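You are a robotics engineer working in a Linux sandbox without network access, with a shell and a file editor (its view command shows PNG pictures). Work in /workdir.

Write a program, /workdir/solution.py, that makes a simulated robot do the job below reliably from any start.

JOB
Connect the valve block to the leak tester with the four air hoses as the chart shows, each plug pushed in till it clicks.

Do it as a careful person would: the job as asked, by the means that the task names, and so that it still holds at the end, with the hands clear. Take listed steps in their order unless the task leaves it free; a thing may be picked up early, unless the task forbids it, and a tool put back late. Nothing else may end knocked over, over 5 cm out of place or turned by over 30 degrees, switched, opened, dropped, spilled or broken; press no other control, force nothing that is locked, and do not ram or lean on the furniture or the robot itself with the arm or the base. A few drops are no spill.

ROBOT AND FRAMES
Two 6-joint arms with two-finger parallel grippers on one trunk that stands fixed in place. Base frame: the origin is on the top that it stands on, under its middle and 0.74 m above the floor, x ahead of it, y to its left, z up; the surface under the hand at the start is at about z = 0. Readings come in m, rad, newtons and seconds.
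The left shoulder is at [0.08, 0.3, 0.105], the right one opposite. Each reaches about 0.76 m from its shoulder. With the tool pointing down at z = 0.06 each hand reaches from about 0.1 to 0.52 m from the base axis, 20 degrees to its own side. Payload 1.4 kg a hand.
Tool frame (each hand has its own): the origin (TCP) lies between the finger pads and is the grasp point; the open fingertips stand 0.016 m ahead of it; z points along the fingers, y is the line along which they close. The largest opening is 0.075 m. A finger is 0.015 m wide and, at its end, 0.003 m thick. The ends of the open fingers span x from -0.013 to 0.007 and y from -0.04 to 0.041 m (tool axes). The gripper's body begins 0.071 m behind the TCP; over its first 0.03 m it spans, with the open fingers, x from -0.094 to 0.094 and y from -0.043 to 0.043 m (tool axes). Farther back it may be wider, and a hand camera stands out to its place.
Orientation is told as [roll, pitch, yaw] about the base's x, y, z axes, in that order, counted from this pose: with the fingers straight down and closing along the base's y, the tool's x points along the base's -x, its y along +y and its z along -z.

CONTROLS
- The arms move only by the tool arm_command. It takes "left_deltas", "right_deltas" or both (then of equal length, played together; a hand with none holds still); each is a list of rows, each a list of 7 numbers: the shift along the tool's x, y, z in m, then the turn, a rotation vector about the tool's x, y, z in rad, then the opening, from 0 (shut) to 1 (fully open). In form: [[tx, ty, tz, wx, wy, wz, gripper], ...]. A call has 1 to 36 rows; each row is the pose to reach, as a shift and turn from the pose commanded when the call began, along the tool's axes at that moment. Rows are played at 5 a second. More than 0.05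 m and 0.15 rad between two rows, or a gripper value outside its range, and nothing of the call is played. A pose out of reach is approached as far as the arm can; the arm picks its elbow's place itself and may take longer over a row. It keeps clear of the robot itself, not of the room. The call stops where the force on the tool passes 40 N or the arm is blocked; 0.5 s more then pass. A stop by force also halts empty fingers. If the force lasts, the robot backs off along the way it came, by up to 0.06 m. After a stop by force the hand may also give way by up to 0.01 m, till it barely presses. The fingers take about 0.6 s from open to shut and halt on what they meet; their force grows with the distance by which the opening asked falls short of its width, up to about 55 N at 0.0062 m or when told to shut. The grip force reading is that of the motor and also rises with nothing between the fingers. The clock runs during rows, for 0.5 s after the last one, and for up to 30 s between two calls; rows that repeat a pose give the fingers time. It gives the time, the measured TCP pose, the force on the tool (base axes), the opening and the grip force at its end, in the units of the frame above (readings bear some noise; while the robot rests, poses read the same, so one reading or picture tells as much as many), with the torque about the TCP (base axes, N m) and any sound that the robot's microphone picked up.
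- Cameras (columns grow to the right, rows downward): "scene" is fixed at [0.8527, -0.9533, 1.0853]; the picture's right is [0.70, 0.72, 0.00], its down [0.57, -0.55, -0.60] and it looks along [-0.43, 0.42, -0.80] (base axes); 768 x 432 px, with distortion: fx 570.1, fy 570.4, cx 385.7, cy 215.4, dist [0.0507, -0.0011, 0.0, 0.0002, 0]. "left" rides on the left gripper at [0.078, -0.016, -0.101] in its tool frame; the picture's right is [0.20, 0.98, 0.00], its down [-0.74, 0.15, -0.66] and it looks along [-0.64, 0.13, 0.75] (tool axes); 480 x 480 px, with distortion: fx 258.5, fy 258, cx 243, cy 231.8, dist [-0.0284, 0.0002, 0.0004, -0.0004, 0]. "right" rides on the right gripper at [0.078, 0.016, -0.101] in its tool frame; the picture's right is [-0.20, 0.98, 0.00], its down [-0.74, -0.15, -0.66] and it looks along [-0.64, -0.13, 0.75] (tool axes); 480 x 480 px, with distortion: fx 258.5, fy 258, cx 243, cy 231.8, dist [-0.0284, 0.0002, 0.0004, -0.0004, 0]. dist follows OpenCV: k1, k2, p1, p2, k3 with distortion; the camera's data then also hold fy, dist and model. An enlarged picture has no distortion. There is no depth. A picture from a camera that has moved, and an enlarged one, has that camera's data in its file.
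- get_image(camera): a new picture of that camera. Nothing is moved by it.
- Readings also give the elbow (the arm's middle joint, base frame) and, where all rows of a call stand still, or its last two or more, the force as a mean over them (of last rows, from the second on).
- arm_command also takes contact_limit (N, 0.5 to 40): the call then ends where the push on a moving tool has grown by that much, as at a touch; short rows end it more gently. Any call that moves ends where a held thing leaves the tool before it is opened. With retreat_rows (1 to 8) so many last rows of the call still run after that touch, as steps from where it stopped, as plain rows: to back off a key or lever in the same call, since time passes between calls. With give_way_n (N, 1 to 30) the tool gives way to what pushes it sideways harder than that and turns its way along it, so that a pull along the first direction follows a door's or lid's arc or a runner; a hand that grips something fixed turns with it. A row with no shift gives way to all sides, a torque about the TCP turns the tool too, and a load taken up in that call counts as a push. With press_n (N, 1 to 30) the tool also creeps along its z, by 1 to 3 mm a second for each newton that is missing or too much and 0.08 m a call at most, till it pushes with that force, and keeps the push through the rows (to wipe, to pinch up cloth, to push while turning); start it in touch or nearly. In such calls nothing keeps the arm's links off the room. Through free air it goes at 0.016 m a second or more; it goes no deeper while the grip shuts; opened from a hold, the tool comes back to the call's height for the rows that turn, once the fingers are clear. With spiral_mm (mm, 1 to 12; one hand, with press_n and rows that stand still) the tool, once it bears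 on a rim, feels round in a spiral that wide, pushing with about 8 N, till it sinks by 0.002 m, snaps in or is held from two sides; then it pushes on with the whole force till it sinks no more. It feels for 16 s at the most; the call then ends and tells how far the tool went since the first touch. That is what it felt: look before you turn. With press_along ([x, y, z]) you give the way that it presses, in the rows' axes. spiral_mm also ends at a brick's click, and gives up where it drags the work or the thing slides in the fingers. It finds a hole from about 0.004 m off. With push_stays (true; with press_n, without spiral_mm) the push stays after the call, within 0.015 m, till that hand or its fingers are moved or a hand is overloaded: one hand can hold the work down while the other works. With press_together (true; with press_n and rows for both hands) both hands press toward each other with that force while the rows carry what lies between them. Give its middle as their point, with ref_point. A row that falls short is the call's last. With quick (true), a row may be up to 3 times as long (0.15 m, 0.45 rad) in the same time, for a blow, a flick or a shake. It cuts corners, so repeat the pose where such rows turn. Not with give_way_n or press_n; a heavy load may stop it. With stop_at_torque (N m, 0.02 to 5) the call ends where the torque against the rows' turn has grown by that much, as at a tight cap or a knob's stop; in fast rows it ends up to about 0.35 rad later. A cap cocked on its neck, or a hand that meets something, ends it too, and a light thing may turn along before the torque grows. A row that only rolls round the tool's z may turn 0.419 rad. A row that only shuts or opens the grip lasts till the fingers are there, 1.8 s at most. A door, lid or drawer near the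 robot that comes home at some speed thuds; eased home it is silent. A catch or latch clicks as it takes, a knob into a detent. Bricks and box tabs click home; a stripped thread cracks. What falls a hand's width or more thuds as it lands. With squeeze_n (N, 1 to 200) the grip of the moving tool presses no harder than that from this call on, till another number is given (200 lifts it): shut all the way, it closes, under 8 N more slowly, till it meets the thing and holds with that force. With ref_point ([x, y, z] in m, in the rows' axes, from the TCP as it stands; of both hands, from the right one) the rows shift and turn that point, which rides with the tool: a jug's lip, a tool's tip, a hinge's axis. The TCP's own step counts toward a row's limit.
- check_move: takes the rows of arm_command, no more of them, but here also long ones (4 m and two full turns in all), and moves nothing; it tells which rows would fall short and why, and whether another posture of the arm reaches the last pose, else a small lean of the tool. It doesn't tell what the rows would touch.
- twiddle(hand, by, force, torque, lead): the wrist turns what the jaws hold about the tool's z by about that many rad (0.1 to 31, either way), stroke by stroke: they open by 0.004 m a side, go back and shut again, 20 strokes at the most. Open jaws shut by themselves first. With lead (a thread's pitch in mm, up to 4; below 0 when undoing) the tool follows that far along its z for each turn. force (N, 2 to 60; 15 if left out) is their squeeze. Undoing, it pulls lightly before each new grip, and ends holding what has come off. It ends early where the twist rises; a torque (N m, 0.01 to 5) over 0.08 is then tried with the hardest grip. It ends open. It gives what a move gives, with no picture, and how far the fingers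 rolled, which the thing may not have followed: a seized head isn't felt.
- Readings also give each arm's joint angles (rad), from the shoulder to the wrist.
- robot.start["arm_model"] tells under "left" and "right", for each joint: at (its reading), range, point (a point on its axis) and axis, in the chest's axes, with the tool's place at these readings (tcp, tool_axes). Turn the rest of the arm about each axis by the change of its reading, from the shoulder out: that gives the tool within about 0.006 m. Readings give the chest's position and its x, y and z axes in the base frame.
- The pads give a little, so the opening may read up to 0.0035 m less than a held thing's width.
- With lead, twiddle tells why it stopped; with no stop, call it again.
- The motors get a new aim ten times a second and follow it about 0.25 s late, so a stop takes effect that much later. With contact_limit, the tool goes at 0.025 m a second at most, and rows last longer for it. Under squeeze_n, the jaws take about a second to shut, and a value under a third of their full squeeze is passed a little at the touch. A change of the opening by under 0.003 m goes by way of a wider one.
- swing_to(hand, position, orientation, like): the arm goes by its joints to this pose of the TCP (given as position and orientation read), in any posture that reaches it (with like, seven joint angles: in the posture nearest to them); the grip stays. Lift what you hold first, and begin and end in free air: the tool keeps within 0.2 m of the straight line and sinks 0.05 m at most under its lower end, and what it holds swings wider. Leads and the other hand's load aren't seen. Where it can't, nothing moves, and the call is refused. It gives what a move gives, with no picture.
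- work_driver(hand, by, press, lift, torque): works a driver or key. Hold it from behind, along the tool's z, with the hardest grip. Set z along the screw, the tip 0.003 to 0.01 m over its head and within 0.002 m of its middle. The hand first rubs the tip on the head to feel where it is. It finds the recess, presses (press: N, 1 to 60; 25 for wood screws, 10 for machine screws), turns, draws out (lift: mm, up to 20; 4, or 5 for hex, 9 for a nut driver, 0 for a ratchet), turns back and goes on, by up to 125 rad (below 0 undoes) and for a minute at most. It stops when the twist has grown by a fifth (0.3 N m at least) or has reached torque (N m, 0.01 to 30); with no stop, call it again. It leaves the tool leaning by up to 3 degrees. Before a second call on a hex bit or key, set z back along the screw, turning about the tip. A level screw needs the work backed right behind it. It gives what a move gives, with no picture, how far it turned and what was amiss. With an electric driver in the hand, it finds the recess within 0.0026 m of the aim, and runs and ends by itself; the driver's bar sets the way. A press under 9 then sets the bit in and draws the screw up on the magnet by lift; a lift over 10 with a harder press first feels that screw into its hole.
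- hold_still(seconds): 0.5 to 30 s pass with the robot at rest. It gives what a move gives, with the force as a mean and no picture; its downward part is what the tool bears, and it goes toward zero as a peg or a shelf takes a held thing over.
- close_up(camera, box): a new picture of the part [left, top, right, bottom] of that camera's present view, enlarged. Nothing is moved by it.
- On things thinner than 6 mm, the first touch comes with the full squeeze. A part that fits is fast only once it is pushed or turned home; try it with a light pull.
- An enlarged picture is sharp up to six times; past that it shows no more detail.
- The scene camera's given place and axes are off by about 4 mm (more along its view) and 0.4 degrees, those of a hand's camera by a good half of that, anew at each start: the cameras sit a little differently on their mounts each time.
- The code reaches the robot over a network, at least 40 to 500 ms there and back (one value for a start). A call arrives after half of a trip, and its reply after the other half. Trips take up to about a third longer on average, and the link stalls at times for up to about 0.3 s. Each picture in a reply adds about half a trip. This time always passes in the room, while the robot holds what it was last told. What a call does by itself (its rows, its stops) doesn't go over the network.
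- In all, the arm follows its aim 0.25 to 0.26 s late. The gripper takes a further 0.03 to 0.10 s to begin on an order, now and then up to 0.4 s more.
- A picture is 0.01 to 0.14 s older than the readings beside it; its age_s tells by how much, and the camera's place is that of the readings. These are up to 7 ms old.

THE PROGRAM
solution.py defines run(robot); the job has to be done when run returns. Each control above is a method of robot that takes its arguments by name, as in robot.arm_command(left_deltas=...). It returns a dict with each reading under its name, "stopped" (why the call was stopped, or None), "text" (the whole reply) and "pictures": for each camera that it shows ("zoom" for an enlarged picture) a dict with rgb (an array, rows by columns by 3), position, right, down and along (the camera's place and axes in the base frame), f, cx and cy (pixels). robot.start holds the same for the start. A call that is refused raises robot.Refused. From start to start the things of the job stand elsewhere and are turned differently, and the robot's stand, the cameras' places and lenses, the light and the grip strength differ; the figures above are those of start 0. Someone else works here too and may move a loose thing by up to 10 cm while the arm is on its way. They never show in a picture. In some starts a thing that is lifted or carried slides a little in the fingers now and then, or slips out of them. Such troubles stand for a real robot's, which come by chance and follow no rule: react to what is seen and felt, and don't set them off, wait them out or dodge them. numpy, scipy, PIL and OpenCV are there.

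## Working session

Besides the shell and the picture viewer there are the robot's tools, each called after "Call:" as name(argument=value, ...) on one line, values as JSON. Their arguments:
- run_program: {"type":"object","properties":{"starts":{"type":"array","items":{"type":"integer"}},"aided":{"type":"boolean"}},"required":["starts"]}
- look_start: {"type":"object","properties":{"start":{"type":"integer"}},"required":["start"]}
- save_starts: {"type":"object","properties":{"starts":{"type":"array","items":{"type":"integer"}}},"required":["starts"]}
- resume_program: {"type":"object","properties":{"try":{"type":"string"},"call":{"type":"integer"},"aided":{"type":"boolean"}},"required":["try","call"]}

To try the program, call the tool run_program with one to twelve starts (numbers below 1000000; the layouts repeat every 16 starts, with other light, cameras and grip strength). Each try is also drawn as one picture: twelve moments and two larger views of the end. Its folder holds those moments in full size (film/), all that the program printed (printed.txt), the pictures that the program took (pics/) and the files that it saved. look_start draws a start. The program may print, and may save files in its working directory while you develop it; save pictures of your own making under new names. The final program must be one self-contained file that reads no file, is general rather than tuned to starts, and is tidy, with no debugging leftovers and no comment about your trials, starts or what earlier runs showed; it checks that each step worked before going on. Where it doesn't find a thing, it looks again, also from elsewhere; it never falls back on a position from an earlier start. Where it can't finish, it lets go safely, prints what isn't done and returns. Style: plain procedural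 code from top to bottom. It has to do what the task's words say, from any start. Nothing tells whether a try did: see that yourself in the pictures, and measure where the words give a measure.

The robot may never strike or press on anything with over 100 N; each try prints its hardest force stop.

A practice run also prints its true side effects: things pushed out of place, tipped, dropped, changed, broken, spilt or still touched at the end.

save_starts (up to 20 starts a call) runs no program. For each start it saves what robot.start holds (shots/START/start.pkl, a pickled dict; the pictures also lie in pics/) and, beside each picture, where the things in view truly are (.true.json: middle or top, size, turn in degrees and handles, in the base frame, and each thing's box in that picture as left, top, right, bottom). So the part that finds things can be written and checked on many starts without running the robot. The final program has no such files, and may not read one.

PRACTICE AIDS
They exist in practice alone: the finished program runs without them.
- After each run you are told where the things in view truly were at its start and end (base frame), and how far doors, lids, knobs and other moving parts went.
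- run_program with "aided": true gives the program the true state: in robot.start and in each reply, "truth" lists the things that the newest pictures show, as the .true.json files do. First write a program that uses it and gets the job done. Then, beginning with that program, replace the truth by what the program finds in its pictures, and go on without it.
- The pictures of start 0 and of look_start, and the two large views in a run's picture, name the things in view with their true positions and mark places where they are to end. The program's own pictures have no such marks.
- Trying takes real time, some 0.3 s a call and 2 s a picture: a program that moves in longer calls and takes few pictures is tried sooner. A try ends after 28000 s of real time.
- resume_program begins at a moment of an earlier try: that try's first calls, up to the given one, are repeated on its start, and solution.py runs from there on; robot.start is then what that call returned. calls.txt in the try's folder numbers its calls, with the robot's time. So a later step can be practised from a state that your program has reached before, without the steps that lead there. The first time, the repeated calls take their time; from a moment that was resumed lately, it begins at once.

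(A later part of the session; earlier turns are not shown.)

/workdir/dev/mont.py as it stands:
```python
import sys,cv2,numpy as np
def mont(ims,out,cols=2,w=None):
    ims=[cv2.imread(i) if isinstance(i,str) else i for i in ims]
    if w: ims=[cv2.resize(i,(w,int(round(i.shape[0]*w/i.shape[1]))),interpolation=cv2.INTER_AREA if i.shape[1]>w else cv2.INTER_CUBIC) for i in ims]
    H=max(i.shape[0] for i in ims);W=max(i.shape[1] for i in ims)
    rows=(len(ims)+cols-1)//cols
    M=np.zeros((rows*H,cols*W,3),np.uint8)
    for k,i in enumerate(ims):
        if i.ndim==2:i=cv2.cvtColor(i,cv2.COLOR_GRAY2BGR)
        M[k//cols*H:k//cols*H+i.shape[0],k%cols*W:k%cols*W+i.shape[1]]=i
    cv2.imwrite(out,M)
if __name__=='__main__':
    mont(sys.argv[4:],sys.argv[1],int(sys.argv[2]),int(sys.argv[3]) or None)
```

```bash
cd /workdir; ls runs | tail -15; ls runs/052_start304; ls runs/052_start304/film; ls runs/052_start304/pics | wc -l; cat runs/052_start304/printed.txt
```

```text
049_start266
049_start282
051_start266
052_start300
052_start301
052_start302
052_start303
052_start304
052_start305
052_start306
052_start307
052_start308
052_start309
052_start310
052_start314
calls.txt
film
film.png
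pics
printed.txt
solution.py
00_0s.png
01_210s.png
02_576s.png
03_929s.png
04_1113s.png
05_1254s.png
06_1387s.png
07_1460s.png
08_1498s.png
09_1544s.png
10_1582s.png
11_1616s.png
1076
Not done: the red hose is not fast in port 1 of the tester.
Not done: the red hose is not fast in port VENT of the valve.
```

View /workdir/runs/052_start304/film.png

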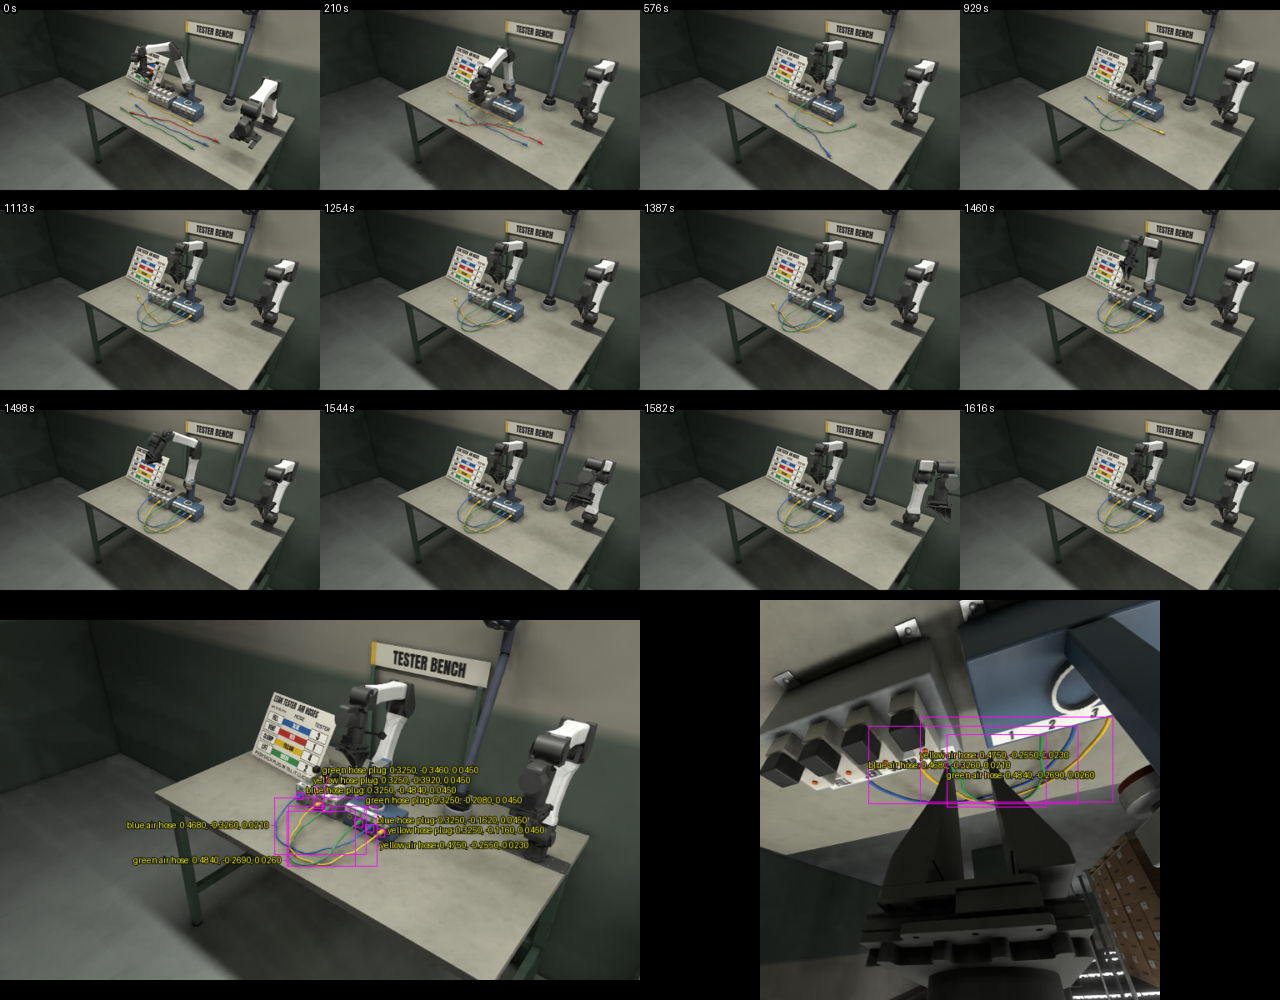

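```bash
cd /workdir/runs/052_start304; ls pics | grep -v json | grep scene | head -80; head -20 calls.txt; grep -n -i "thud" calls.txt | head
```

```text
000_scene.png
008_scene.png
010_scene.png
020_scene.png
047_scene.png
075_scene.png
1006_scene.png
1008_scene.png
1034_scene.png
1036_scene.png
104_scene.png
1053_scene.png
1055_scene.png
1094_scene.png
1096_scene.png
1100_scene.png
1107_scene.png
1114_scene.png
1121_scene.png
1128_scene.png
1135_scene.png
1142_scene.png
1149_scene.png
1157_scene.png
1164_scene.png
1171_scene.png
1178_scene.png
1185_scene.png
1192_scene.png
1199_scene.png
1206_scene.png
1213_scene.png
128_scene.png
204_scene.png
206_scene.png
224_scene.png
226_scene.png
250_scene.png
252_scene.png
468_scene.png
470_scene.png
591_scene.png
593_scene.png
610_scene.png
612_scene.png
665_scene.png
667_scene.png
692_scene.png
694_scene.png
739_scene.png
741_scene.png
803_scene.png
805_scene.png
847_scene.png
849_scene.png
878_scene.png
880_scene.png
902_scene.png
904_scene.png
921_scene.png
923_scene.png
949_scene.png
951_scene.png
971_scene.png
973_scene.png
987_scene.png
989_scene.png
1 1.0 s swing_to
2 2.1 s swing_to
3 3.7 s arm_command
4 5.8 s arm_command
5 7.4 s arm_command
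6 10.1 s arm_command
7 10.6 s get_image
8 11.9 s close_up
9 13.7 s get_image
10 14.5 s close_up
11 18.4 s arm_command
12 18.8 s get_image
13 23.2 s arm_command
14 27.1 s arm_command
15 27.5 s get_image
16 31.7 s arm_command
17 32.1 s get_image
18 33.0 s close_up
19 34.1 s close_up
20 39.6 s arm_command
```

```bash
cd /workdir/dev; P=../runs/052_start304/pics; python3 mont.py /workdir/view/a.png 2 768 $P/128_scene.png $P/206_scene.png $P/226_scene.png $P/252_scene.png $P/468_scene.png $P/591_scene.png; sed -n 235,470p ../runs/052_start304/calls.txt | awk '{printf "%s:%s:%s ", $1,$2,substr($4,1,5)}'; ls $P | grep -v json | sort -n | awk -F_ '$1>250 && $1<470' | tr '\n' ' '
```

```text
235:363.1:get_i 236:364.9:arm_c 237:365.3:get_i 238:366.9:arm_c 239:367.3:get_i 240:369.1:arm_c 241:370.4:arm_c 242:370.9:get_i 243:372.5:arm_c 244:372.9:get_i 245:374.5:arm_c 246:374.9:get_i 247:376.5:arm_c 248:377.0:get_i 249:378.6:arm_c 250:379.0:get_i 251:380.6:arm_c 252:381.0:get_i 253:382.6:arm_c 254:383.1:get_i 255:384.7:arm_c 256:385.1:get_i 257:386.7:arm_c 258:387.1:get_i 259:388.7:arm_c 260:389.2:get_i 261:390.7:arm_c 262:391.2:get_i 263:392.8:arm_c 264:393.2:get_i 265:394.8:arm_c 266:395.2:get_i 267:396.8:arm_c 268:397.2:get_i 269:398.8:arm_c 270:399.3:get_i 271:400.9:arm_c 272:401.3:get_i 273:402.9:arm_c 274:403.3:get_i 275:404.9:arm_c 276:405.3:get_i 277:406.9:arm_c 278:407.3:get_i 279:408.9:arm_c 280:409.4:get_i 281:411.0:arm_c 282:411.4:get_i 283:413.0:arm_c 284:413.4:get_i 285:415.2:arm_c 286:415.6:get_i 287:417.2:arm_c 288:417.7:get_i 289:419.2:arm_c 290:419.7:get_i 291:421.2:arm_c 292:421.6:get_i 293:423.4:arm_c 294:423.9:get_i 295:425.4:arm_c 296:425.9:get_i 297:427.5:arm_c 298:427.9:get_i 299:429.5:arm_c 300:429.9:get_i 301:431.7:arm_c 302:432.1:get_i 303:433.7:arm_c 304:434.1:get_i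 305:435.7:arm_c 306:436.2:get_i 307:437.8:arm_c 308:438.2:get_i 309:439.8:arm_c 310:440.2:get_i 311:441.8:arm_c 312:442.2:get_i 313:443.8:arm_c 314:444.3:get_i 315:446.2:arm_c 316:446.7:get_i 317:448.6:arm_c 318:449.0:get_i 319:450.6:arm_c 320:451.0:get_i 321:452.6:arm_c 322:453.1:get_i 323:457.0:arm_c 324:457.4:close 325:460.3:arm_c 326:460.8:get_i 327:462.8:arm_c 328:463.3:get_i 329:464.8:arm_c 330:465.3:get_i 331:467.1:arm_c 332:468.4:arm_c 333:468.8:get_i 334:470.4:arm_c 335:470.9:get_i 336:472.4:arm_c 337:472.9:get_i 338:474.4:arm_c 339:474.9:get_i 340:476.4:arm_c 341:476.9:get_i 342:478.5:arm_c 343:478.9:get_i 344:480.5:arm_c 345:480.9:get_i 346:482.5:arm_c 347:482.9:get_i 348:484.5:arm_c 349:484.9:get_i 350:486.5:arm_c 351:486.9:get_i 352:488.5:arm_c 353:488.9:get_i 354:490.7:arm_c 355:491.1:get_i 356:492.7:arm_c 357:493.1:get_i 358:494.7:arm_c 359:495.1:get_i 360:496.7:arm_c 361:497.2:get_i 362:498.8:arm_c 363:499.2:get_i 364:500.8:arm_c 365:501.2:get_i 366:502.8:arm_c 367:503.2:get_i 368:504.8:arm_c 369:505.2:get_i 370:506.8:arm_c 371:507.2:get_i 372:508.8:arm_c 373:509.3:get_i 374:510.9:arm_c 375:511.3:get_i 376:513.1:arm_c 377:513.5:get_i 378:515.1:arm_c 379:515.6:get_i 380:517.1:arm_c 381:517.5:get_i 382:519.1:arm_c 383:519.6:get_i 384:521.2:arm_c 385:521.7:get_i 386:523.2:arm_c 387:523.7:get_i 388:525.2:arm_c 389:525.8:get_i 390:527.4:arm_c 391:527.8:get_i 392:529.4:arm_c 393:529.8:get_i 394:531.4:arm_c 395:531.9:get_i 396:533.4:arm_c 397:533.9:get_i 398:535.7:arm_c 399:536.1:get_i 400:537.7:arm_c 401:538.1:get_i 402:539.7:arm_c 403:540.1:get_i 404:541.7:arm_c 405:542.1:get_i 406:543.9:arm_c 407:544.3:get_i 408:545.9:arm_c 409:546.4:get_i 410:548.0:arm_c 411:548.4:get_i 412:550.0:arm_c 413:550.4:get_i 414:552.4:arm_c 415:552.9:get_i 416:554.8:arm_c 417:555.2:get_i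 418:557.0:arm_c 419:557.4:close 420:560.4:arm_c 421:563.8:arm_c 422:565.6:arm_c 423:567.3:arm_c 424:568.7:arm_c 425:570.4:arm_c 426:574.4:arm_c 427:574.8:get_i 428:575.5:close 429:576.2:get_i 430:576.9:close 431:577.9:close 432:583.1:arm_c 433:583.6:get_i 434:585.7:arm_c 435:586.1:get_i 436:587.7:arm_c 437:588.2:get_i 438:590.6:arm_c 439:591.8:arm_c 440:593.6:arm_c 441:594.9:arm_c 442:595.3:close 443:598.0:arm_c 444:601.3:arm_c 445:601.8:close 446:604.3:arm_c 447:604.8:get_i 448:606.5:arm_c 449:607.0:get_i 450:608.6:arm_c 451:609.0:get_i 452:610.8:arm_c 453:612.1:arm_c 454:612.6:get_i 455:614.1:arm_c 456:614.6:get_i 457:616.1:arm_c 458:616.6:get_i 459:618.2:arm_c 460:618.6:get_i 461:620.2:arm_c 462:620.6:get_i 463:622.2:arm_c 464:622.6:get_i 465:624.2:arm_c 466:624.7:get_i 467:626.2:arm_c 468:626.7:get_i 469:628.3:arm_c 470:628.7:get_i 251_zoom.png 252_scene.png 253_zoom.png 254_zoom.png 256_right.png 258_right.png 262_zoom.png 266_zoom.png 268_right.png 270_right.png 272_right.png 275_right.png 277_right.png 279_right.png 281_right.png 283_right.png 286_right.png 288_right.png 290_right.png 292_right.png 294_right.png 296_right.png 298_right.png 300_right.png 302_right.png 304_right.png 307_right.png 309_right.png 311_right.png 313_right.png 315_right.png 317_right.png 319_right.png 321_right.png 323_right.png 325_right.png 328_right.png 330_right.png 332_right.png 334_right.png 336_right.png 338_right.png 340_right.png 342_right.png 344_right.png 346_right.png 348_right.png 351_right.png 353_right.png 355_right.png 357_right.png 359_right.png 361_zoom.png 363_right.png 365_right.png 367_right.png 371_right.png 373_right.png 375_right.png 377_right.png 379_right.png 381_right.png 383_right.png 385_right.png 387_right.png 389_right.png 391_right.png 393_right.png 395_right.png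 398_right.png 400_right.png 402_right.png 404_right.png 406_right.png 408_right.png 410_right.png 412_right.png 414_right.png 416_right.png 418_right.png 420_right.png 423_right.png 425_right.png 427_right.png 429_right.png 431_right.png 433_right.png 435_right.png 437_right.png 439_right.png 441_right.png 443_right.png 445_right.png 447_right.png 449_right.png 452_right.png 454_right.png 456_right.png 458_right.png 460_zoom.png 468_scene.png 469_zoom.png 
```

View /workdir/view/a.png

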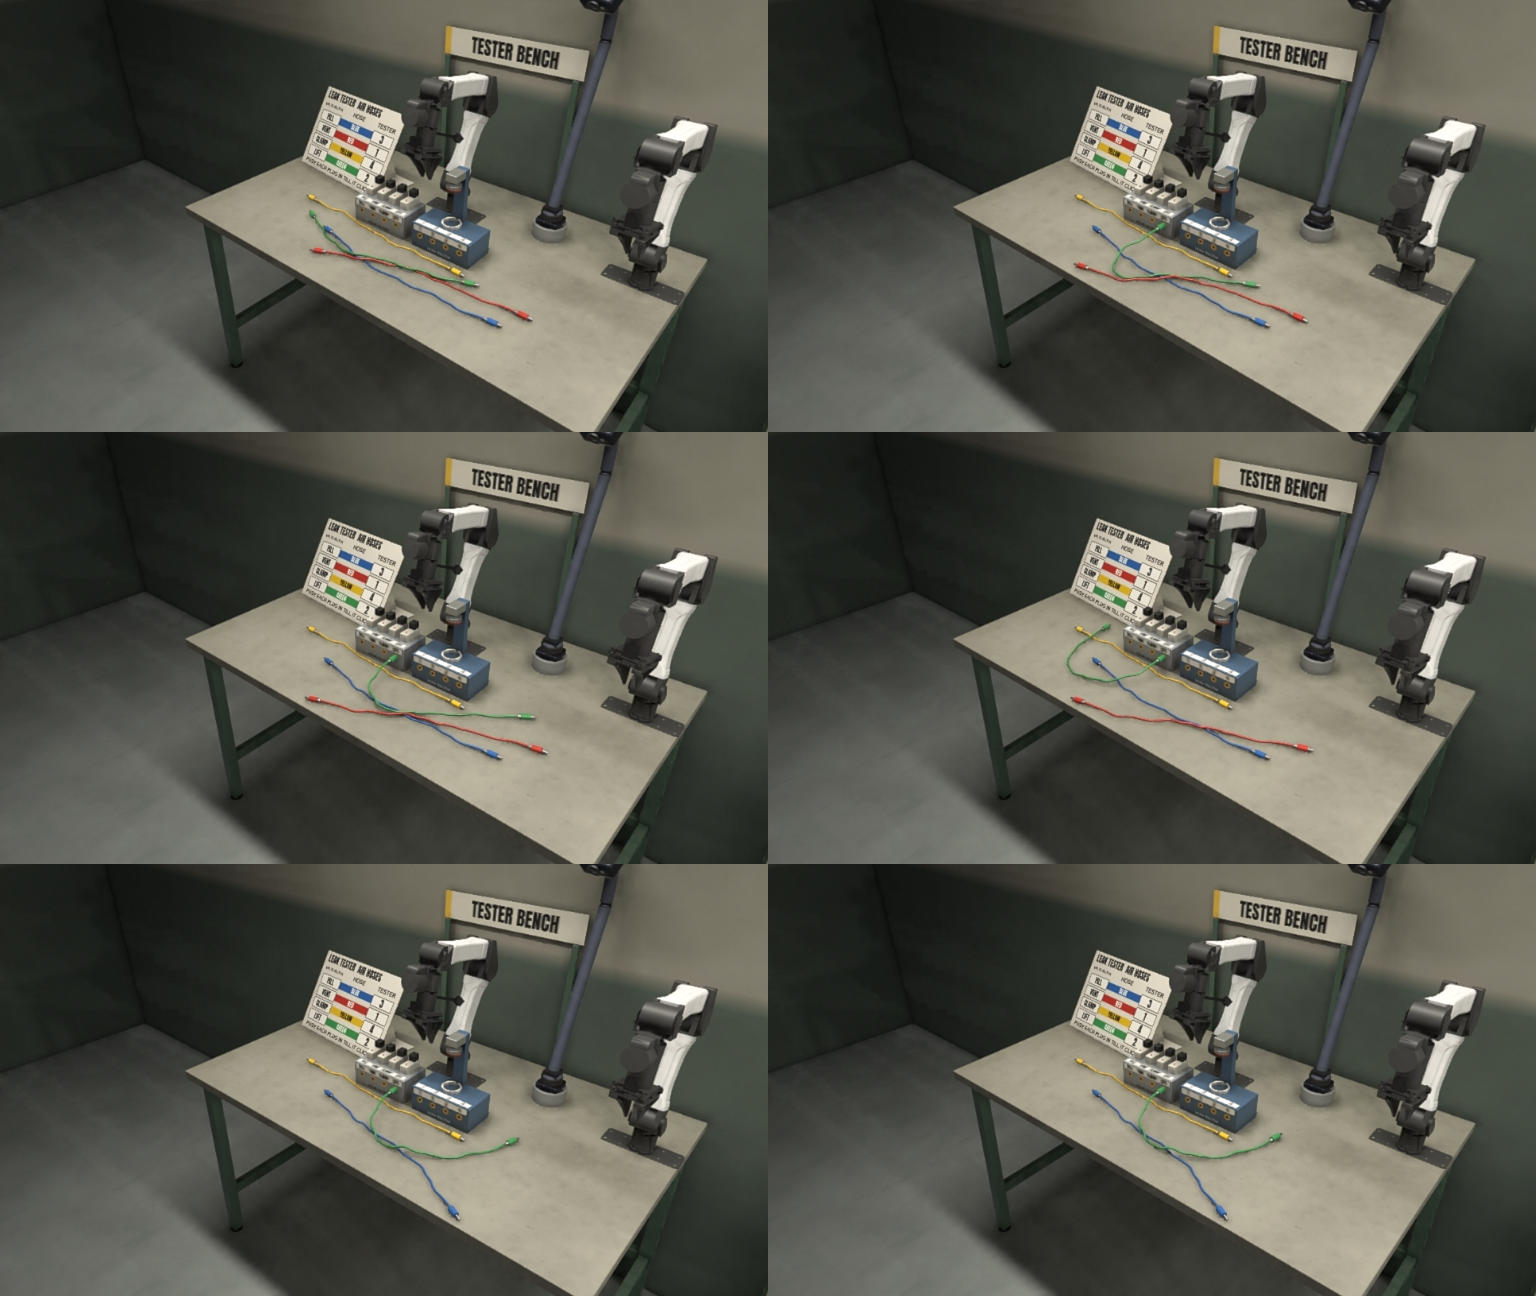

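```bash
cd /workdir/dev; P=../runs/052_start304/pics; python3 mont.py /workdir/view/a.png 4 384 $P/256_right.png $P/258_right.png $P/262_zoom.png $P/266_zoom.png $P/268_right.png $P/275_right.png $P/290_right.png $P/311_right.png $P/340_right.png $P/359_right.png $P/361_zoom.png $P/365_right.png $P/400_right.png $P/431_right.png $P/458_right.png $P/460_zoom.png; sed -n 205,236p ../runs/052_start304/calls.txt | tr '\n' ';'
```

```text
205 313.7 s arm_command;206 315.1 s arm_command;207 315.5 s close_up;208 318.3 s arm_command;209 321.6 s arm_command;210 322.0 s close_up;211 324.2 s arm_command;212 327.6 s arm_command;213 329.5 s arm_command;214 331.2 s arm_command;215 332.6 s arm_command;216 334.3 s arm_command;217 337.4 s arm_command;218 337.8 s get_image;219 338.5 s close_up;220 339.2 s get_image;221 340.0 s close_up;222 341.1 s close_up;223 345.3 s arm_command;224 345.8 s get_image;225 347.9 s arm_command;226 348.3 s get_image;227 350.5 s arm_command;228 351.7 s arm_command;229 353.1 s arm_command;230 353.5 s close_up;231 356.3 s arm_command;232 359.8 s arm_command;233 360.2 s close_up;234 362.6 s arm_command;235 363.1 s get_image;236 364.9 s arm_command;
```

View /workdir/view/a.png

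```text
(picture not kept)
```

```bash
cd /workdir/dev; cat p6_job.py
```

```text
# ---------------------------------------------------------------- looking round

LOOKOUT = np.array([0, -0.1, 1.3, 1.4, np.pi / 2, 0])      # a posture high over everything on the bench


def viewpoints(bot):
    """The scene camera; then, with each arm in one posture after another, the scene's and that hand's camera."""
    yield "scene"
    for hand in HANDS[::-1]:
        for swing, twist in ((-0.6, 2), (0, 2), (0.9, 2), (0.9, -2), (0, -2), (-0.6, -2), (-1.2, -2), (-1.2, 2)):
            if travel(bot, hand, LOOKOUT + [swing, 0, 0, 0, 0, twist]):
                yield from ("scene", hand)
        park(bot, hand)


def locate_units(bot):
    for camera in viewpoints(bot):
        row = find_row(bot, camera)
        if row:
            shift, bot["row"] = levelled(bot["picture"], row)
            bot["scene shift"] = bot["scene shift"] + shift * (camera == "scene")
            return True
    return False


def learn_wiring(bot):
    """The jobs (unit, port, colour) that the chart gives, or None."""
    for camera in viewpoints(bot):
        chart, wiring = read_chart(bot, camera)
        bot["chart"] = chart if wiring else bot["chart"] or chart
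        if wiring:
            return sorted((name, ports[name], colour) for colour, ports in wiring.items() for name in PORTS)
    return None


def calibrate(bot, hand):
    """Learn from a look at a label by how much each joint truly stands off its reading."""
    arm = bot["arm"][hand]
    plans = [(plan_plugging(bot, hand, name, index, 0), name, index) for name in PORTS for index in range(4)]
    for (_, roll), name, index in sorted(plan for plan in plans if plan[0])[:3]:
        origin, axes = unit_pose(bot, name)
        position, R = plugging_pose(port_pose((origin, axes), index), usual_tip(0), 0, roll, 0.012)
        seen = travel(bot, hand, inverse(arm, position + UP * 0.04, R), RELEASE_OPENING) \
            and find_label(look(bot, hand), name, (origin + UP * 0.008, axes), position)
        if seen:
            tcp, R, points, joint_axes = forward(arm, bot["q"][hand])
            true = chained((origin, axes), relative((tcp, R), seen))
            J = np.c_[np.cross(joint_axes, tcp - points), 0.17 * joint_axes]
            miss = np.r_[true[0] - tcp, 0.17 * turn_of(true[1] @ R.T)]
            arm["at"] = arm["at"] - np.linalg.solve(J @ J.T + 0.08 ** 2 * np.eye(6), J @ miss)
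            break
    park(bot, hand)


def hidden(bot, pic, points, margin=0.005):
    """Which of the points lie behind a known thing, as the picture sees them."""
    return np.any([behind_box((pic["position"] - origin) @ axes, (points - origin) @ axes, low - margin, high + margin)
                   for (origin, axes), low, high in obstacles(bot)], axis=0)


def plugs_among(bot, pic, image, places, colour, margin):
    """The loose plugs at any of the places, best first; image tells where the picture shows their colour."""
    pixels = project(pic, places)
    likely = in_view(pic, pixels) & (sample(image, pixels) > 0.4)
    for name, index in (port for port, fastened in bot["done"].items() if fastened == colour):
        plug = placed(port_pose(unit_pose(bot, name), index), AHEAD * 0.015)
        likely &= np.linalg.norm(pixels - project(pic, plug), axis=-1) > 0.035 * pixels_per_metre(pic, plug)
    places = places[likely]
    return [{"score": score, "centre": centre, "heading": heading, "colour": colour, "width": PLUG_WIDTH, "behind": 0}
            for score, centre, heading in find_plugs(pic, image, places[~hidden(bot, pic, places, margin)])]


def survey(bot, camera):
    """Find the loose plugs, and map where the hoses lie."""
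    pic = look(bot, camera)
    if camera == "scene":
        bot["chart"] = search_chart(pic) or bot["chart"]
    cells = bot["cells"] = placed(bot["row"], bench_grid(*MAP_AREA, 0.004 - PORT_HEIGHT, MAP_CELL))
    bot["map"] = {colour: np.zeros(cells.shape[:2], np.float32) for colour in COLOURS}
    bot["unseen"], bot["mapped from"], found = np.ones(cells.shape[:2], bool), pic["position"], []
    for half in (cells[:len(cells) // 2 + 20], cells[len(cells) // 2 - 20:]):
        zoom = zoom_on(bot, camera, pic, half[::20, ::20].reshape(-1, 3))
        pixels = project(zoom, cells)
        seen = in_view(zoom, pixels) & ~hidden(bot, zoom, cells)
        bot["unseen"] &= ~seen
        for colour, image in colour_maps(zoom).items():
            bot["map"][colour] = np.maximum(bot["map"][colour], sample(image, pixels) * seen)
            if camera == "scene":
                image = without_glare(zoom, image, half.mean((0, 1)))
            found += plugs_among(bot, zoom, image, half + UP * (PLUG_HEIGHT - 0.004), colour, 0.005)
    for plug in found:      # a hand's camera, which has had a closer look, knows better
        plug["score"] -= 0.12 * sum(same_thing(plug, missed) for missed in bot["missed"])
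        plug.update(next((seen for seen in bot["reversed"][::-1] if same_thing(plug, seen)), {}))
    bot["plugs"], least = {colour: [] for colour in COLOURS}, 0.6 if camera == "scene" else 0.76
    for plug in sorted(found, key=lambda plug: -plug["score"]):
        known = bot["plugs"][plug["colour"]]
        loose = 2 - list(bot["done"].values()).count(plug["colour"])
        if len(known) < loose and plug["score"] > least and not any(same_thing(plug, other) for other in known):
            known.append(plug)
    bot["across"] = {colour: lying_on(bot, colour) for colour in COLOURS}
    bot["peril"] = {colour: hose_peril(bot, colour) for colour in COLOURS}


def has_slid(bot, pic, maps, port):
    """Whether a plug stands farther out of its port than when the scene camera first saw it there."""
    origin, axes = port_pose(unit_pose(bot, port[0]), port[1])
    along, aside = np.mgrid[-0.016:0.056:0.0005, -0.007:0.0071:0.001][..., None]
    pixels = project(pic, origin + axes[:, 0] * along + unit(np.cross(pic["position"] - origin, axes[:, 0])) * aside)
    shown = {colour: sample(image, pixels) for colour, image in maps.items()}
    own = shown.pop(bot["done"][port])
    bare = in_view(pic, pixels) & (np.max(list(shown.values()), axis=0) < 0.15)
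    own_before, bare_before = bot["seated"].setdefault(port, (own[:-24], bare[:-24]))
    misfits = [np.average((own[k:k - 24] - own_before) ** 2, weights=(bare[k:k - 24] & bare_before) + 1e-6)
               for k in range(24)]
    return np.argmin(misfits) > 2 and min(misfits) < misfits[0] - 0.008


def check_ports(bot):
    """Strike off the plugs that no camera shows in their ports, and note those that are not all the way in.

    One look is also had at a port where a plug did not latch, since it may have slipped from the fingers there.
    """
    expected = set(bot["done"])
    bot["done"].update(bot["unlatched"])
    doubtful = dict(bot["done"])
    body = np.mgrid[0.006:0.022:0.005, -0.008:0.009:0.002, -0.004:0.005:0.004].reshape(3, 4, -1).T
    for count, camera in enumerate(viewpoints(bot) if doubtful else []):
        pic = zoom_on(bot, camera, look(bot, camera), placed(bot["row"], box_corners((0, -0.22, 0), (0.04, 0.22, 0))))
        maps = colour_maps(pic)
        if count == 0:
            bot["slid"] = [port for port in bot["done"] if port in bot["unlatched"] or has_slid(bot, pic, maps, port)]
        any_hose = cv2.dilate(np.max(list(maps.values()), axis=0), np.ones((3, 3)))      # one may lie across a plug
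        for (name, index), colour in list(doubtful.items()):
            pixels = project(pic, placed(port_pose(unit_pose(bot, name), index), body))
            own, covered = (sample(np.dstack([maps[colour], any_hose]), pixels).T * in_view(pic, pixels).T).mean(1)
            if np.any((own > 0.35) & (covered > 0.8)):
                del doubtful[name, index]
        if expected.isdisjoint(doubtful):
            break
    for known in ("done", "unlatched", "seated"):
        bot[known] = {port: value for port, value in bot[known].items() if port not in doubtful}
    bot["slid"] = [port for port in bot["slid"] if port not in doubtful]


def sight(bot, hand, thing, radius):
    """The thing as the hand's camera sees it within radius of where it is expected, or None."""
    pic, centre = look(bot, hand), thing["centre"]
    image = colour_maps(pic)[thing["colour"]]
    if thing["width"] == PLUG_WIDTH:
        places = bench_grid(centre - radius, centre + radius, PLUG_HEIGHT, 0.002)
        plugs = [plug for plug in plugs_among(bot, pic, image, places, thing["colour"], -0.008) if plug["score"] > 0.7]
        return max(plugs, key=lambda plug: plug["score"] - 2 * np.linalg.norm(plug["centre"] - centre), default=None)
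    bend, aside = combinations(np.radians(np.arange(-48, 49, 4)), np.arange(-radius, radius, 0.001))
    along, across = combinations(np.linspace(-0.012, 0.012, 9), np.linspace(-0.004, 0.004, 5))
    headings = thing["heading"] + bend
    centres = centre + level(thing["heading"] + np.pi / 2) * aside[:, None]
    strips = centres[:, None] + level(headings)[:, None] * along[:, None] \
        + level(headings + np.pi / 2)[:, None] * across[:, None]
    shown = sample(image, project(pic, strips)).mean(1) - 2 * np.abs(aside) - 0.1 * np.abs(bend)
    return dict(thing, centre=centres[shown.argmax()], heading=headings[shown.argmax()]) if shown.max() > 0.3 else None


def gripped_plug(bot, hand, colour):
    """The gripped plug's tip in the tool's frame, its pitch and how far its face stands ahead of the TCP, or None."""
    pic = zoom_on(bot, hand, bot["robot"].start["pictures"][hand], placed(
        read_pose(bot["robot"].start, hand), box_corners((-0.018, -0.022, 0.003), (0.038, 0.022, 0.012))))
    tool = bot["pose"][hand]
    plug, share = find_held_plug(pic, tool, -GRIP_PITCH)
    body, tip = sample(colour_maps(pic)[colour], project(pic, placed(chained(tool, plug), [
        [[-0.003, side, -0.007] for side in (-0.002, 0, 0.002)], [[ahead, 0, 0] for ahead in (0.009, 0.012, 0.014)]])))
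    if share < 0.4 or body.mean() < 0.25 or tip.min() > 0.4:
        return None
    ray = plug[0] - bot["arm"][hand]["camera"]
    ahead = plug[0][0] + ray[0] / ray[2] * (0.0095 - plug[0][2])
    return placed(plug, AHEAD * PLUG_TIP), np.arcsin(plug[1][2, 0]), ahead


# ---------------------------------------------------------------- handling

AIM_OFFSETS = 0.001 * np.array([[0, 0, 0.8], [0, 0, 2.2], [0, 1.4, 0.8], [0, -1.4, 0.8], [0, 0, -0.8]])
CARRY_HEIGHT = 0.07
MOST_STEPS = 60
MOST_SECONDS = 6000


def holds(bot, hand, width):
    return width - 0.003 < bot["reading"][hand + "_opening"] < width + 0.0025


def let_go(bot, hand, opening):
    """Open the fingers over the bench, lifting the hand by as much as the lower one sinks."""
    position, R = bot["pose"][hand]
    lift = 0.003 + abs(R[2, 1]) * (opening - bot["reading"][hand + "_opening"]) / 2
    lifting = inverse(bot["arm"][hand], position + UP * lift, R) - bot["q"][hand]
    play_route(bot, hand, [resting(bot, hand) + lifting], opening)


def sunk(bot, hand, position, R, depth):
    """Joint angles to command so that the hand, which is about at that pose, is lowered by depth."""
    arm = bot["arm"][hand]
    return bot["aim"][hand] + inverse(arm, position - UP * depth, R) - inverse(arm, position, R)


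def touch_bench(bot, hand, position, R):
    """Lower the hand to the pose, and on till its fingers touch the bench. Returns whether nothing stopped it."""
    if not nudge(bot, hand, position, R, 0.005, learn=False):
        return False
    for _ in range(6):
        height = bot["pose"][hand][0][2]
        if not play_route(bot, hand, [sunk(bot, hand, position, R, 0.005)]):
            return False
        if bot["pose"][hand][0][2] > height - 0.002 and bot["reading"][hand + "_force"][2] > 3.5:
            break
    return True


def touch_anew(bot, hand, position, R):
    """Lift the open fingers off the bench, and set them down at the pose."""
    return nudge(bot, hand, position + UP * 0.008, R, 0.005) and touch_bench(bot, hand, position, R)


def grip_on_bench(bot, hand, position, R, width):
    """Shut the fingers where they stand on the bench. Returns whether they hold that width."""
    slant = abs(R[2, 1]) * (bot["opening"][hand] - width) / 2      # closing lifts the lower finger by this much
    if slant > 0.001:
        play(bot, hand, [sunk(bot, hand, position, R, slant)], width + 0.005)
    set_opening(bot, hand, 0.0 if width == PLUG_WIDTH else width - 0.005)
    return holds(bot, hand, width)


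def can_reach(bot, hand, position, R, opening):
    """Whether the arm can take the pose, or each of many, and keep off everything known."""
    arm = bot["arm"][hand]
    q, truly = inverse(arm, position, R), inverse(arm, position - bot["hand error"], R)
    return (slack(arm, q + ELBOW_RESERVE / 2) > 0.02) & (clearance(arm, truly, opening, obstacles(bot)) > -0.003)


def take(bot, grip, way):
    """Go to the thing, centre the hand over it by its camera, and grip it. A hanging hose is caught in a wide grip."""
    hand, thing, (position, R) = grip["hand"], grip["thing"], grip["pose"]
    if not travel(bot, hand, inverse(bot["arm"][hand], position + UP * HOVER, R), grip["opening"]):
        return False
    for radius in () if way == "haul" else (0.05, 0.02, 0.015):
        seen = sight(bot, hand, thing, radius)
        if seen is None:
            bot["missed"].append(grip["thing"])
            return False
        twist = wrap(seen["heading"] - thing["heading"])
        if abs(twist) > np.pi / 2 and radius == 0.05 and seen["score"] > 0.8:
            bot["reversed"].append(dict(seen, centre=thing["centre"]))
            return False
        twist, error = wrap(2 * twist) / 2, seen["centre"] - grip["thing"]["centre"]
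        bot["hand error"] = error * (np.linalg.norm(error) < 0.025)      # farther off, it is the thing that has moved
        options = turns(UP, twist * np.linspace(1, 0, 5)) @ R
        places = bench_pose(seen["centre"], options, grip["opening"])
        fits = can_reach(bot, hand, places, options, grip["opening"])
        if not fits.any():
            return False
        thing, position, R = seen, places[fits.argmax()], options[fits.argmax()]
        if radius < 0.05 and np.linalg.norm((position - bot["pose"][hand][0])[:2]) < 0.003:
            break
        if not nudge(bot, hand, position + UP * 0.022, R, 0.015):
            return False
    if not touch_bench(bot, hand, position, R):
        return False
    sag, ray = bot["pose"][hand][0][2] - position[2], bot["picture"]["position"] - thing["centre"]
    nearer = position + ray * sag / ray[2]      # where the thing lies if the camera hung that much lower than it read
    if sag > 0.005 and way != "haul" and can_reach(bot, hand, nearer, R, grip["opening"]):
        return touch_anew(bot, hand, nearer, R) and grip_on_bench(bot, hand, nearer, R, thing["width"])
    return grip_on_bench(bot, hand, position, R, thing["width"])


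def settle_grip(bot, hand, job):
    """Check how the plug lies in the fingers, and grip it anew till that suits. Returns what gripped_plug does."""
    name, index, colour = job
    for regrips in (2, 1, 0):
        held = gripped_plug(bot, hand, colour)
        if held is None:
            return None
        _, pitch, ahead = held
        centre = placed(bot["pose"][hand], [ahead - PLUG_BODY / 2, 0, 0.009])
        sag = UP * (centre[2] - PLUG_HEIGHT)
        R = bot["pose"][hand][1] @ turns(SIDE, GRIP_PITCH - pitch)
        position = bench_pose(centre - sag, R, RELEASE_OPENING) + np.maximum(sag, 0)
        again = regrips and can_reach(bot, hand, position, R, RELEASE_OPENING)
        plugging = plan_plugging(bot, hand, name, index, pitch)
        if plugging and (plugging[0] < 0.8 or not again) and 0.011 < ahead < 0.023:
            return held
        if not again:
            return None
        let_go(bot, hand, RELEASE_OPENING)
        if not (touch_anew(bot, hand, position, R) and grip_on_bench(bot, hand, position, R, PLUG_WIDTH)):
            return None


def lay_down(bot, hand, thing, poses):
    """Carry the gripped thing through the poses, and let go of it at the last.

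    A hose that runs under connected ones is lifted higher, which draws its end out instead of doubling it back.
    """
    (position, R), width = poses[-1], thing["width"]
    beneath = any(other in bot["done"].values() for other in bot["across"][thing["colour"]])
    carried = rise(bot, hand, CARRY_HEIGHT + beneath * min(0.7 * thing["behind"], 0.09)) and all(
        holds(bot, hand, width) and travel(bot, hand, inverse(bot["arm"][hand], *pose)) for pose in poses[:-1])
    if carried and holds(bot, hand, width) and nudge(bot, hand, position + UP * 0.012, R, 0.015):
        nudge(bot, hand, position, R, 0.005, learn=False)
    set_opening(bot, hand, width + 0.012)


def new_task(bot, hand, name, index):
    """What is known while a hand works at a port, with a plug lying in its fingers as one was last seen to."""
    expected, (tip, pitch) = unit_pose(bot, name), bot["held"][hand]
    return {"hand": hand, "name": name, "index": index, "unit": expected, "port": port_pose(expected, index),
            "tip": tip, "pitch": pitch, "roll": plan_plugging(bot, hand, name, index, pitch)[1],
            "offset": AIM_OFFSETS[0]}


def sight_port(bot, task):
    """Bring the task's port up to date from the unit's label. Returns whether that was seen."""
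    pic, tool = look(bot, task["hand"]), bot["pose"][task["hand"]]
    seen = find_label(pic, task["name"], task["unit"], tool[0])
    if not seen and "from tool" in task:      # the plug may hold the hand still while its reading moves
        seen = find_label(pic, task["name"], chained(tool, task["from tool"]), tool[0])
    if seen:
        task.update({"unit": seen, "port": port_pose(seen, task["index"]), "from tool": relative(seen, tool)})
    return bool(seen)


def tip_place(bot, task):
    """Where the plug's tip is, from the point that is aimed at and along the port's axes."""
    return (placed(bot["pose"][task["hand"]], task["tip"]) - task["port"][0]) @ task["port"][1] - task["offset"]


def pose_at(task, gap):
    """Tool pose that puts the plug's tip that far in front of the port."""
    port = placed(task["port"], task["offset"]), task["port"][1]
    return plugging_pose(port, task["tip"], task["pitch"], task["roll"], gap)


def draw_near(bot, task):
    """Approach the unit till its label comes into view."""
    return any(nudge(bot, task["hand"], *pose_at(task, gap)) and sight_port(bot, task) for gap in (0.022, 0.012, 0.004))


def line_up(bot, task):
    """Bring the plug's tip before the middle of the port, and then up to it."""
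    hand = task["hand"]
    for gap in (0.008, 0.004, 0.003, 0.003):
        if not nudge(bot, hand, *pose_at(task, gap)):
            return False
        sight_port(bot, task)
        miss = tip_place(bot, task)
        if miss[0] < 0.006 and np.linalg.norm(miss[1:]) < 0.0012:
            break
    done = nudge(bot, hand, *pose_at(task, -0.002), 0.004, learn=False)
    task["lead"] = bot["aim"][hand] - bot["q"][hand]
    return done


def bear(bot, task, q, force):
    """Rest at these joint angles and push along the port's axis; below zero it pulls. Returns tip_place."""
    point, axes = task["port"]
    play_route(bot, task["hand"], [lean(bot["arm"][task["hand"]], q, point, axes @ AHEAD * -force)] * 2)
    sight_port(bot, task)
    return tip_place(bot, task)


def joints_at(bot, task, gap):
    return inverse(bot["arm"][task["hand"]], *pose_at(task, gap))


def edge_to_middle(bot, task):
    """Rest the tip lightly on the unit's face, and edge it toward the point aimed at till it is there or sinks in."""
    for _ in range(8):
        miss = bear(bot, task, joints_at(bot, task, -0.004) + task["lead"], 2)
        off = np.linalg.norm(miss[1:])
        if miss[0] < -0.0035 or off < 0.0008:
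            break
        position, R = pose_at(task, -0.004)
        step = task["port"][1] @ (miss * [0, -1, -1]) / off * np.clip(off, 0.0015, 0.003)
        task["lead"] += inverse(bot["arm"][task["hand"]], position + step, R) - joints_at(bot, task, -0.004)


def push_home(bot, task):
    """Push the plug in till it clicks, and try it with a light pull. Returns whether it is fast.

    A click between two calls is not heard. Without one, the camera must show the plug all the way in.
    """
    hand, clicks = task["hand"], bot["clicks"]
    for task["offset"] in AIM_OFFSETS:
        edge_to_middle(bot, task)
        for force in (3, 7, 11, 15, 19, 23):
            gap = bear(bot, task, joints_at(bot, task, -PLUG_TIP) + task["lead"], force)[0]
            if bot["clicks"] > clicks or (force > 10 and gap > -0.005):
                break
        if bot["clicks"] > clicks or gap < -0.005 or not holds(bot, hand, PLUG_WIDTH):
            break
    gap = bear(bot, task, resting(bot, hand), 0)[0]
    if bot["clicks"] == clicks and gap > 0.0008 - PLUG_TIP:
        return False
    home = resting(bot, hand)
    if bear(bot, task, home, -6)[0] > gap + 0.006:
        return False
    play_route(bot, hand, [lean(bot["arm"][hand], home, task["port"][0], task["port"][1] @ AHEAD * -5)] * 2 + [home])
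    return True


def back_off(bot, task):
    """Draw the plug straight out of the port and clear of it. Returns whether it came out."""
    gap = tip_place(bot, task)[0]
    for force in (-4, -8, -12, -16):
        if gap < -0.001:
            gap = bear(bot, task, joints_at(bot, task, gap + 0.005) + bot["lag"][task["hand"]].mean(0), force)[0]
    if gap < -0.008:
        bear(bot, task, resting(bot, task["hand"]), 0)
        return False
    nudge(bot, task["hand"], *pose_at(task, 0.032), learn=False)
    return True


def plug_in(bot, hand, job, held):
    """Carry the gripped plug to its port and push it in. Returns whether it is in, latched or stuck."""
    name, index, colour = job
    bot["held"][hand] = held[:2]
    task = new_task(bot, hand, name, index)
    position, R = pose_at(task, STAND_OFF)
    if not (rise(bot, hand, CARRY_HEIGHT) and travel(bot, hand, inverse(bot["arm"][hand], position + UP * 0.025, R))):
        return False
    for _ in range(3):
        held = holds(bot, hand, PLUG_WIDTH) and gripped_plug(bot, hand, colour)
        plugging = held and 0.009 < held[2] < 0.026 and plan_plugging(bot, hand, name, index, held[1])
        if not plugging:
            return False
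        task.update(tip=held[0], pitch=held[1], roll=plugging[1], offset=AIM_OFFSETS[0])
        if not draw_near(bot, task):
            nudge(bot, hand, *pose_at(task, 0.032), learn=False)
            return False
        if line_up(bot, task) and push_home(bot, task):
            bot["unlatched"].pop((name, index), None)
            return True
        bot["unlatched"][name, index] = colour
        if not back_off(bot, task):
            return True
    return False


def leave_plug(bot, hand):
    """Let go of a plug that is in, and draw the fingers off it."""
    set_opening(bot, hand, RELEASE_OPENING)
    position, R = bot["pose"][hand]
    nudge(bot, hand, position - R[:, 2] * 0.025 + UP * 0.015 + bot["row"][1] @ AHEAD * 0.015, R, learn=False)


def press_again(bot, name, index):
    """Grip a plug that is in its port but not all the way, and push it home."""
    colour = bot["done"].pop((name, index))      # it is no obstacle to the hand that is to grip it
    plans = {hand: plan_plugging(bot, hand, name, index, bot["held"][hand][1]) for hand in HANDS}
    hand = min(HANDS, key=lambda hand: plans[hand] or (np.inf,))
    task = plans[hand] and new_task(bot, hand, name, index)
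    bot["done"][name, index] = colour
    if not task:
        return
    position, R = pose_at(task, 0.012)
    there = travel(bot, hand, inverse(bot["arm"][hand], position - R[:, 2] * 0.05, R), RELEASE_OPENING)
    for gap, height in ((-0.004, 0.032), (-0.008, 0.022), (-0.011, 0.012), (-0.011, 0)):
        there = there and sight_port(bot, task)
        position, R = pose_at(task, gap)
        there = there and nudge(bot, hand, position - R[:, 2] * height, R, 0.005)
    if there:
        set_opening(bot, hand, 0.0)
        start, clicks = resting(bot, hand), bot["clicks"]
        for force in (9, 17, 25) if holds(bot, hand, PLUG_WIDTH) else ():
            bear(bot, task, start, force)
        bear(bot, task, resting(bot, hand), 0)
        if bot["clicks"] > clicks:
            bot["unlatched"].pop((name, index), None)
    leave_plug(bot, hand)
    park(bot, hand)


def put_back(bot, grip, job):
    """After a step that failed, lay down what the hand still holds where it is handy."""
    hand, width = grip["hand"], grip["thing"]["width"]
    if bot["pose"][hand][0][2] > 0.035 and bot["opening"][hand] < width and holds(bot, hand, width):
        position, R = bot["pose"][hand]
        thing = dict(grip["thing"], centre=position * [1, 1, 0], heading=heading_of(R[:, 0]) - grip["flip"])
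        laying = plan_laying(bot, dict(grip, thing=thing), handy_places(bot, job))
        position, R = grip["pose"]
        lay_down(bot, hand, thing, laying[1] if laying else [(over(position, thing), R), (position, R)])
    else:
        let_go(bot, hand, max(bot["reading"][hand + "_opening"], width) + 0.009)


def do_step(bot, job, way, grip, poses):
    """Carry out a step and note how it went. It ends with the hand empty and parked."""
    hand = grip["hand"]
    worked = take(bot, grip, way)
    if worked and way == "plug in":
        held = settle_grip(bot, hand, job)
        worked = bool(held) and plug_in(bot, hand, job, held)
    if not worked:
        put_back(bot, grip, job)
        rise(bot, hand)
    elif way == "plug in":
        bot["done"][job[:2]] = job[2]
        leave_plug(bot, hand)
    else:
        lay_down(bot, hand, grip["thing"], poses)
        heading = heading_of(poses[-1][1][:, 0]) - grip["flip"]
        bot["laid"].setdefault(job, []).append((poses[-1][0] + level(heading) * grip["thing"]["behind"], heading))
        rise(bot, hand)
    park(bot, hand)
    bot["tries"].append((job, way))
    if worked:
        bot.update(moved=None if way == "plug in" else job, failed=[], missed=[], reversed=[])
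    else:
        bot["failed"].append((job, hand))


def due_jobs(bot, jobs):
    """The jobs to choose from: those that finish a hose, if there are any.

    But its loop, as it forms, would sweep the end of a hose that lies across it off the bench; that goes in first.
    """
    swept = {job: [other for other in jobs if other[0] == job[0] and pins_end(bot, job, other[2])]
             for job in jobs if job[2] in bot["done"].values()}
    return [job for job in swept if not swept[job]] or sum(swept.values(), []) or jobs


def next_step(bot, jobs):
    """First a hanging end is hauled in; then comes a plug that is due and that some camera shows.

    Where that leads nowhere, any hose may be moved, also one whose plug is not seen.
    """
    hopeful = [job for job in jobs if sum(bot["failed"].count((job, hand)) for hand in HANDS) < 4]
    for camera in viewpoints(bot):
        survey(bot, camera)
        due = [job for job in due_jobs(bot, jobs) if job in hopeful and plug_for(bot, job)]
        step = plan_step(bot, jobs, itertools.product(hopeful, ["haul"])) \
            or plan_step(bot, jobs, itertools.product(due, WAYS))
        if step:
            return step
    survey(bot, "scene")
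    bot["failed"] = []
    return plan_step(bot, jobs, itertools.product(jobs, WAYS))


def connect(bot, wiring):
    """Work till all plugs are fast in their ports, or nothing more can be done."""
    while len(bot["tries"]) < MOST_STEPS and bot["reading"]["clock"] < MOST_SECONDS:
        jobs = [job for job in wiring if job[:2] not in bot["done"]]
        slid = [port for port in bot["slid"] if bot["tries"].count(port) < 2]
        step = jobs and next_step(bot, jobs)
        clearing, laid_ready = step and plan_clearing(bot, jobs, step[0][2]), bot["moved"]
        park_both(bot)
        if clearing:
            do_step(bot, *clearing)
            bot["moved"] = laid_ready
        elif step:
            do_step(bot, *step)
        elif slid:
            press_again(bot, *slid[0])
            bot["tries"].append(slid[0])
        else:
            return
        check_ports(bot)


def run(robot):
    bot = make_bot(robot)
    reset_aims(bot)
    for hand in HANDS:
        play_route(bot, hand, [bot["aim"][hand] - [0, 0.4, 0, 0, 0, 0]], RELEASE_OPENING)
        park(bot, hand)
    wiring = locate_units(bot) and learn_wiring(bot)
    if not wiring:
        print("Not done: no hose is connected; the", "chart" if bot["row"] else "units", "could not be made out.")
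        return
    for hand in HANDS:
        calibrate(bot, hand)
    connect(bot, wiring)
    park_both(bot)
    undone = [job for job in wiring if job[:2] not in bot["done"] or job[:2] in bot["slid"]]
    for name, index, colour in undone:
        print(f"Not done: the {colour} hose is not fast in port {PORTS[name][index]} of the {name}.")
    if not undone:
        print("All four hoses are connected.")
```

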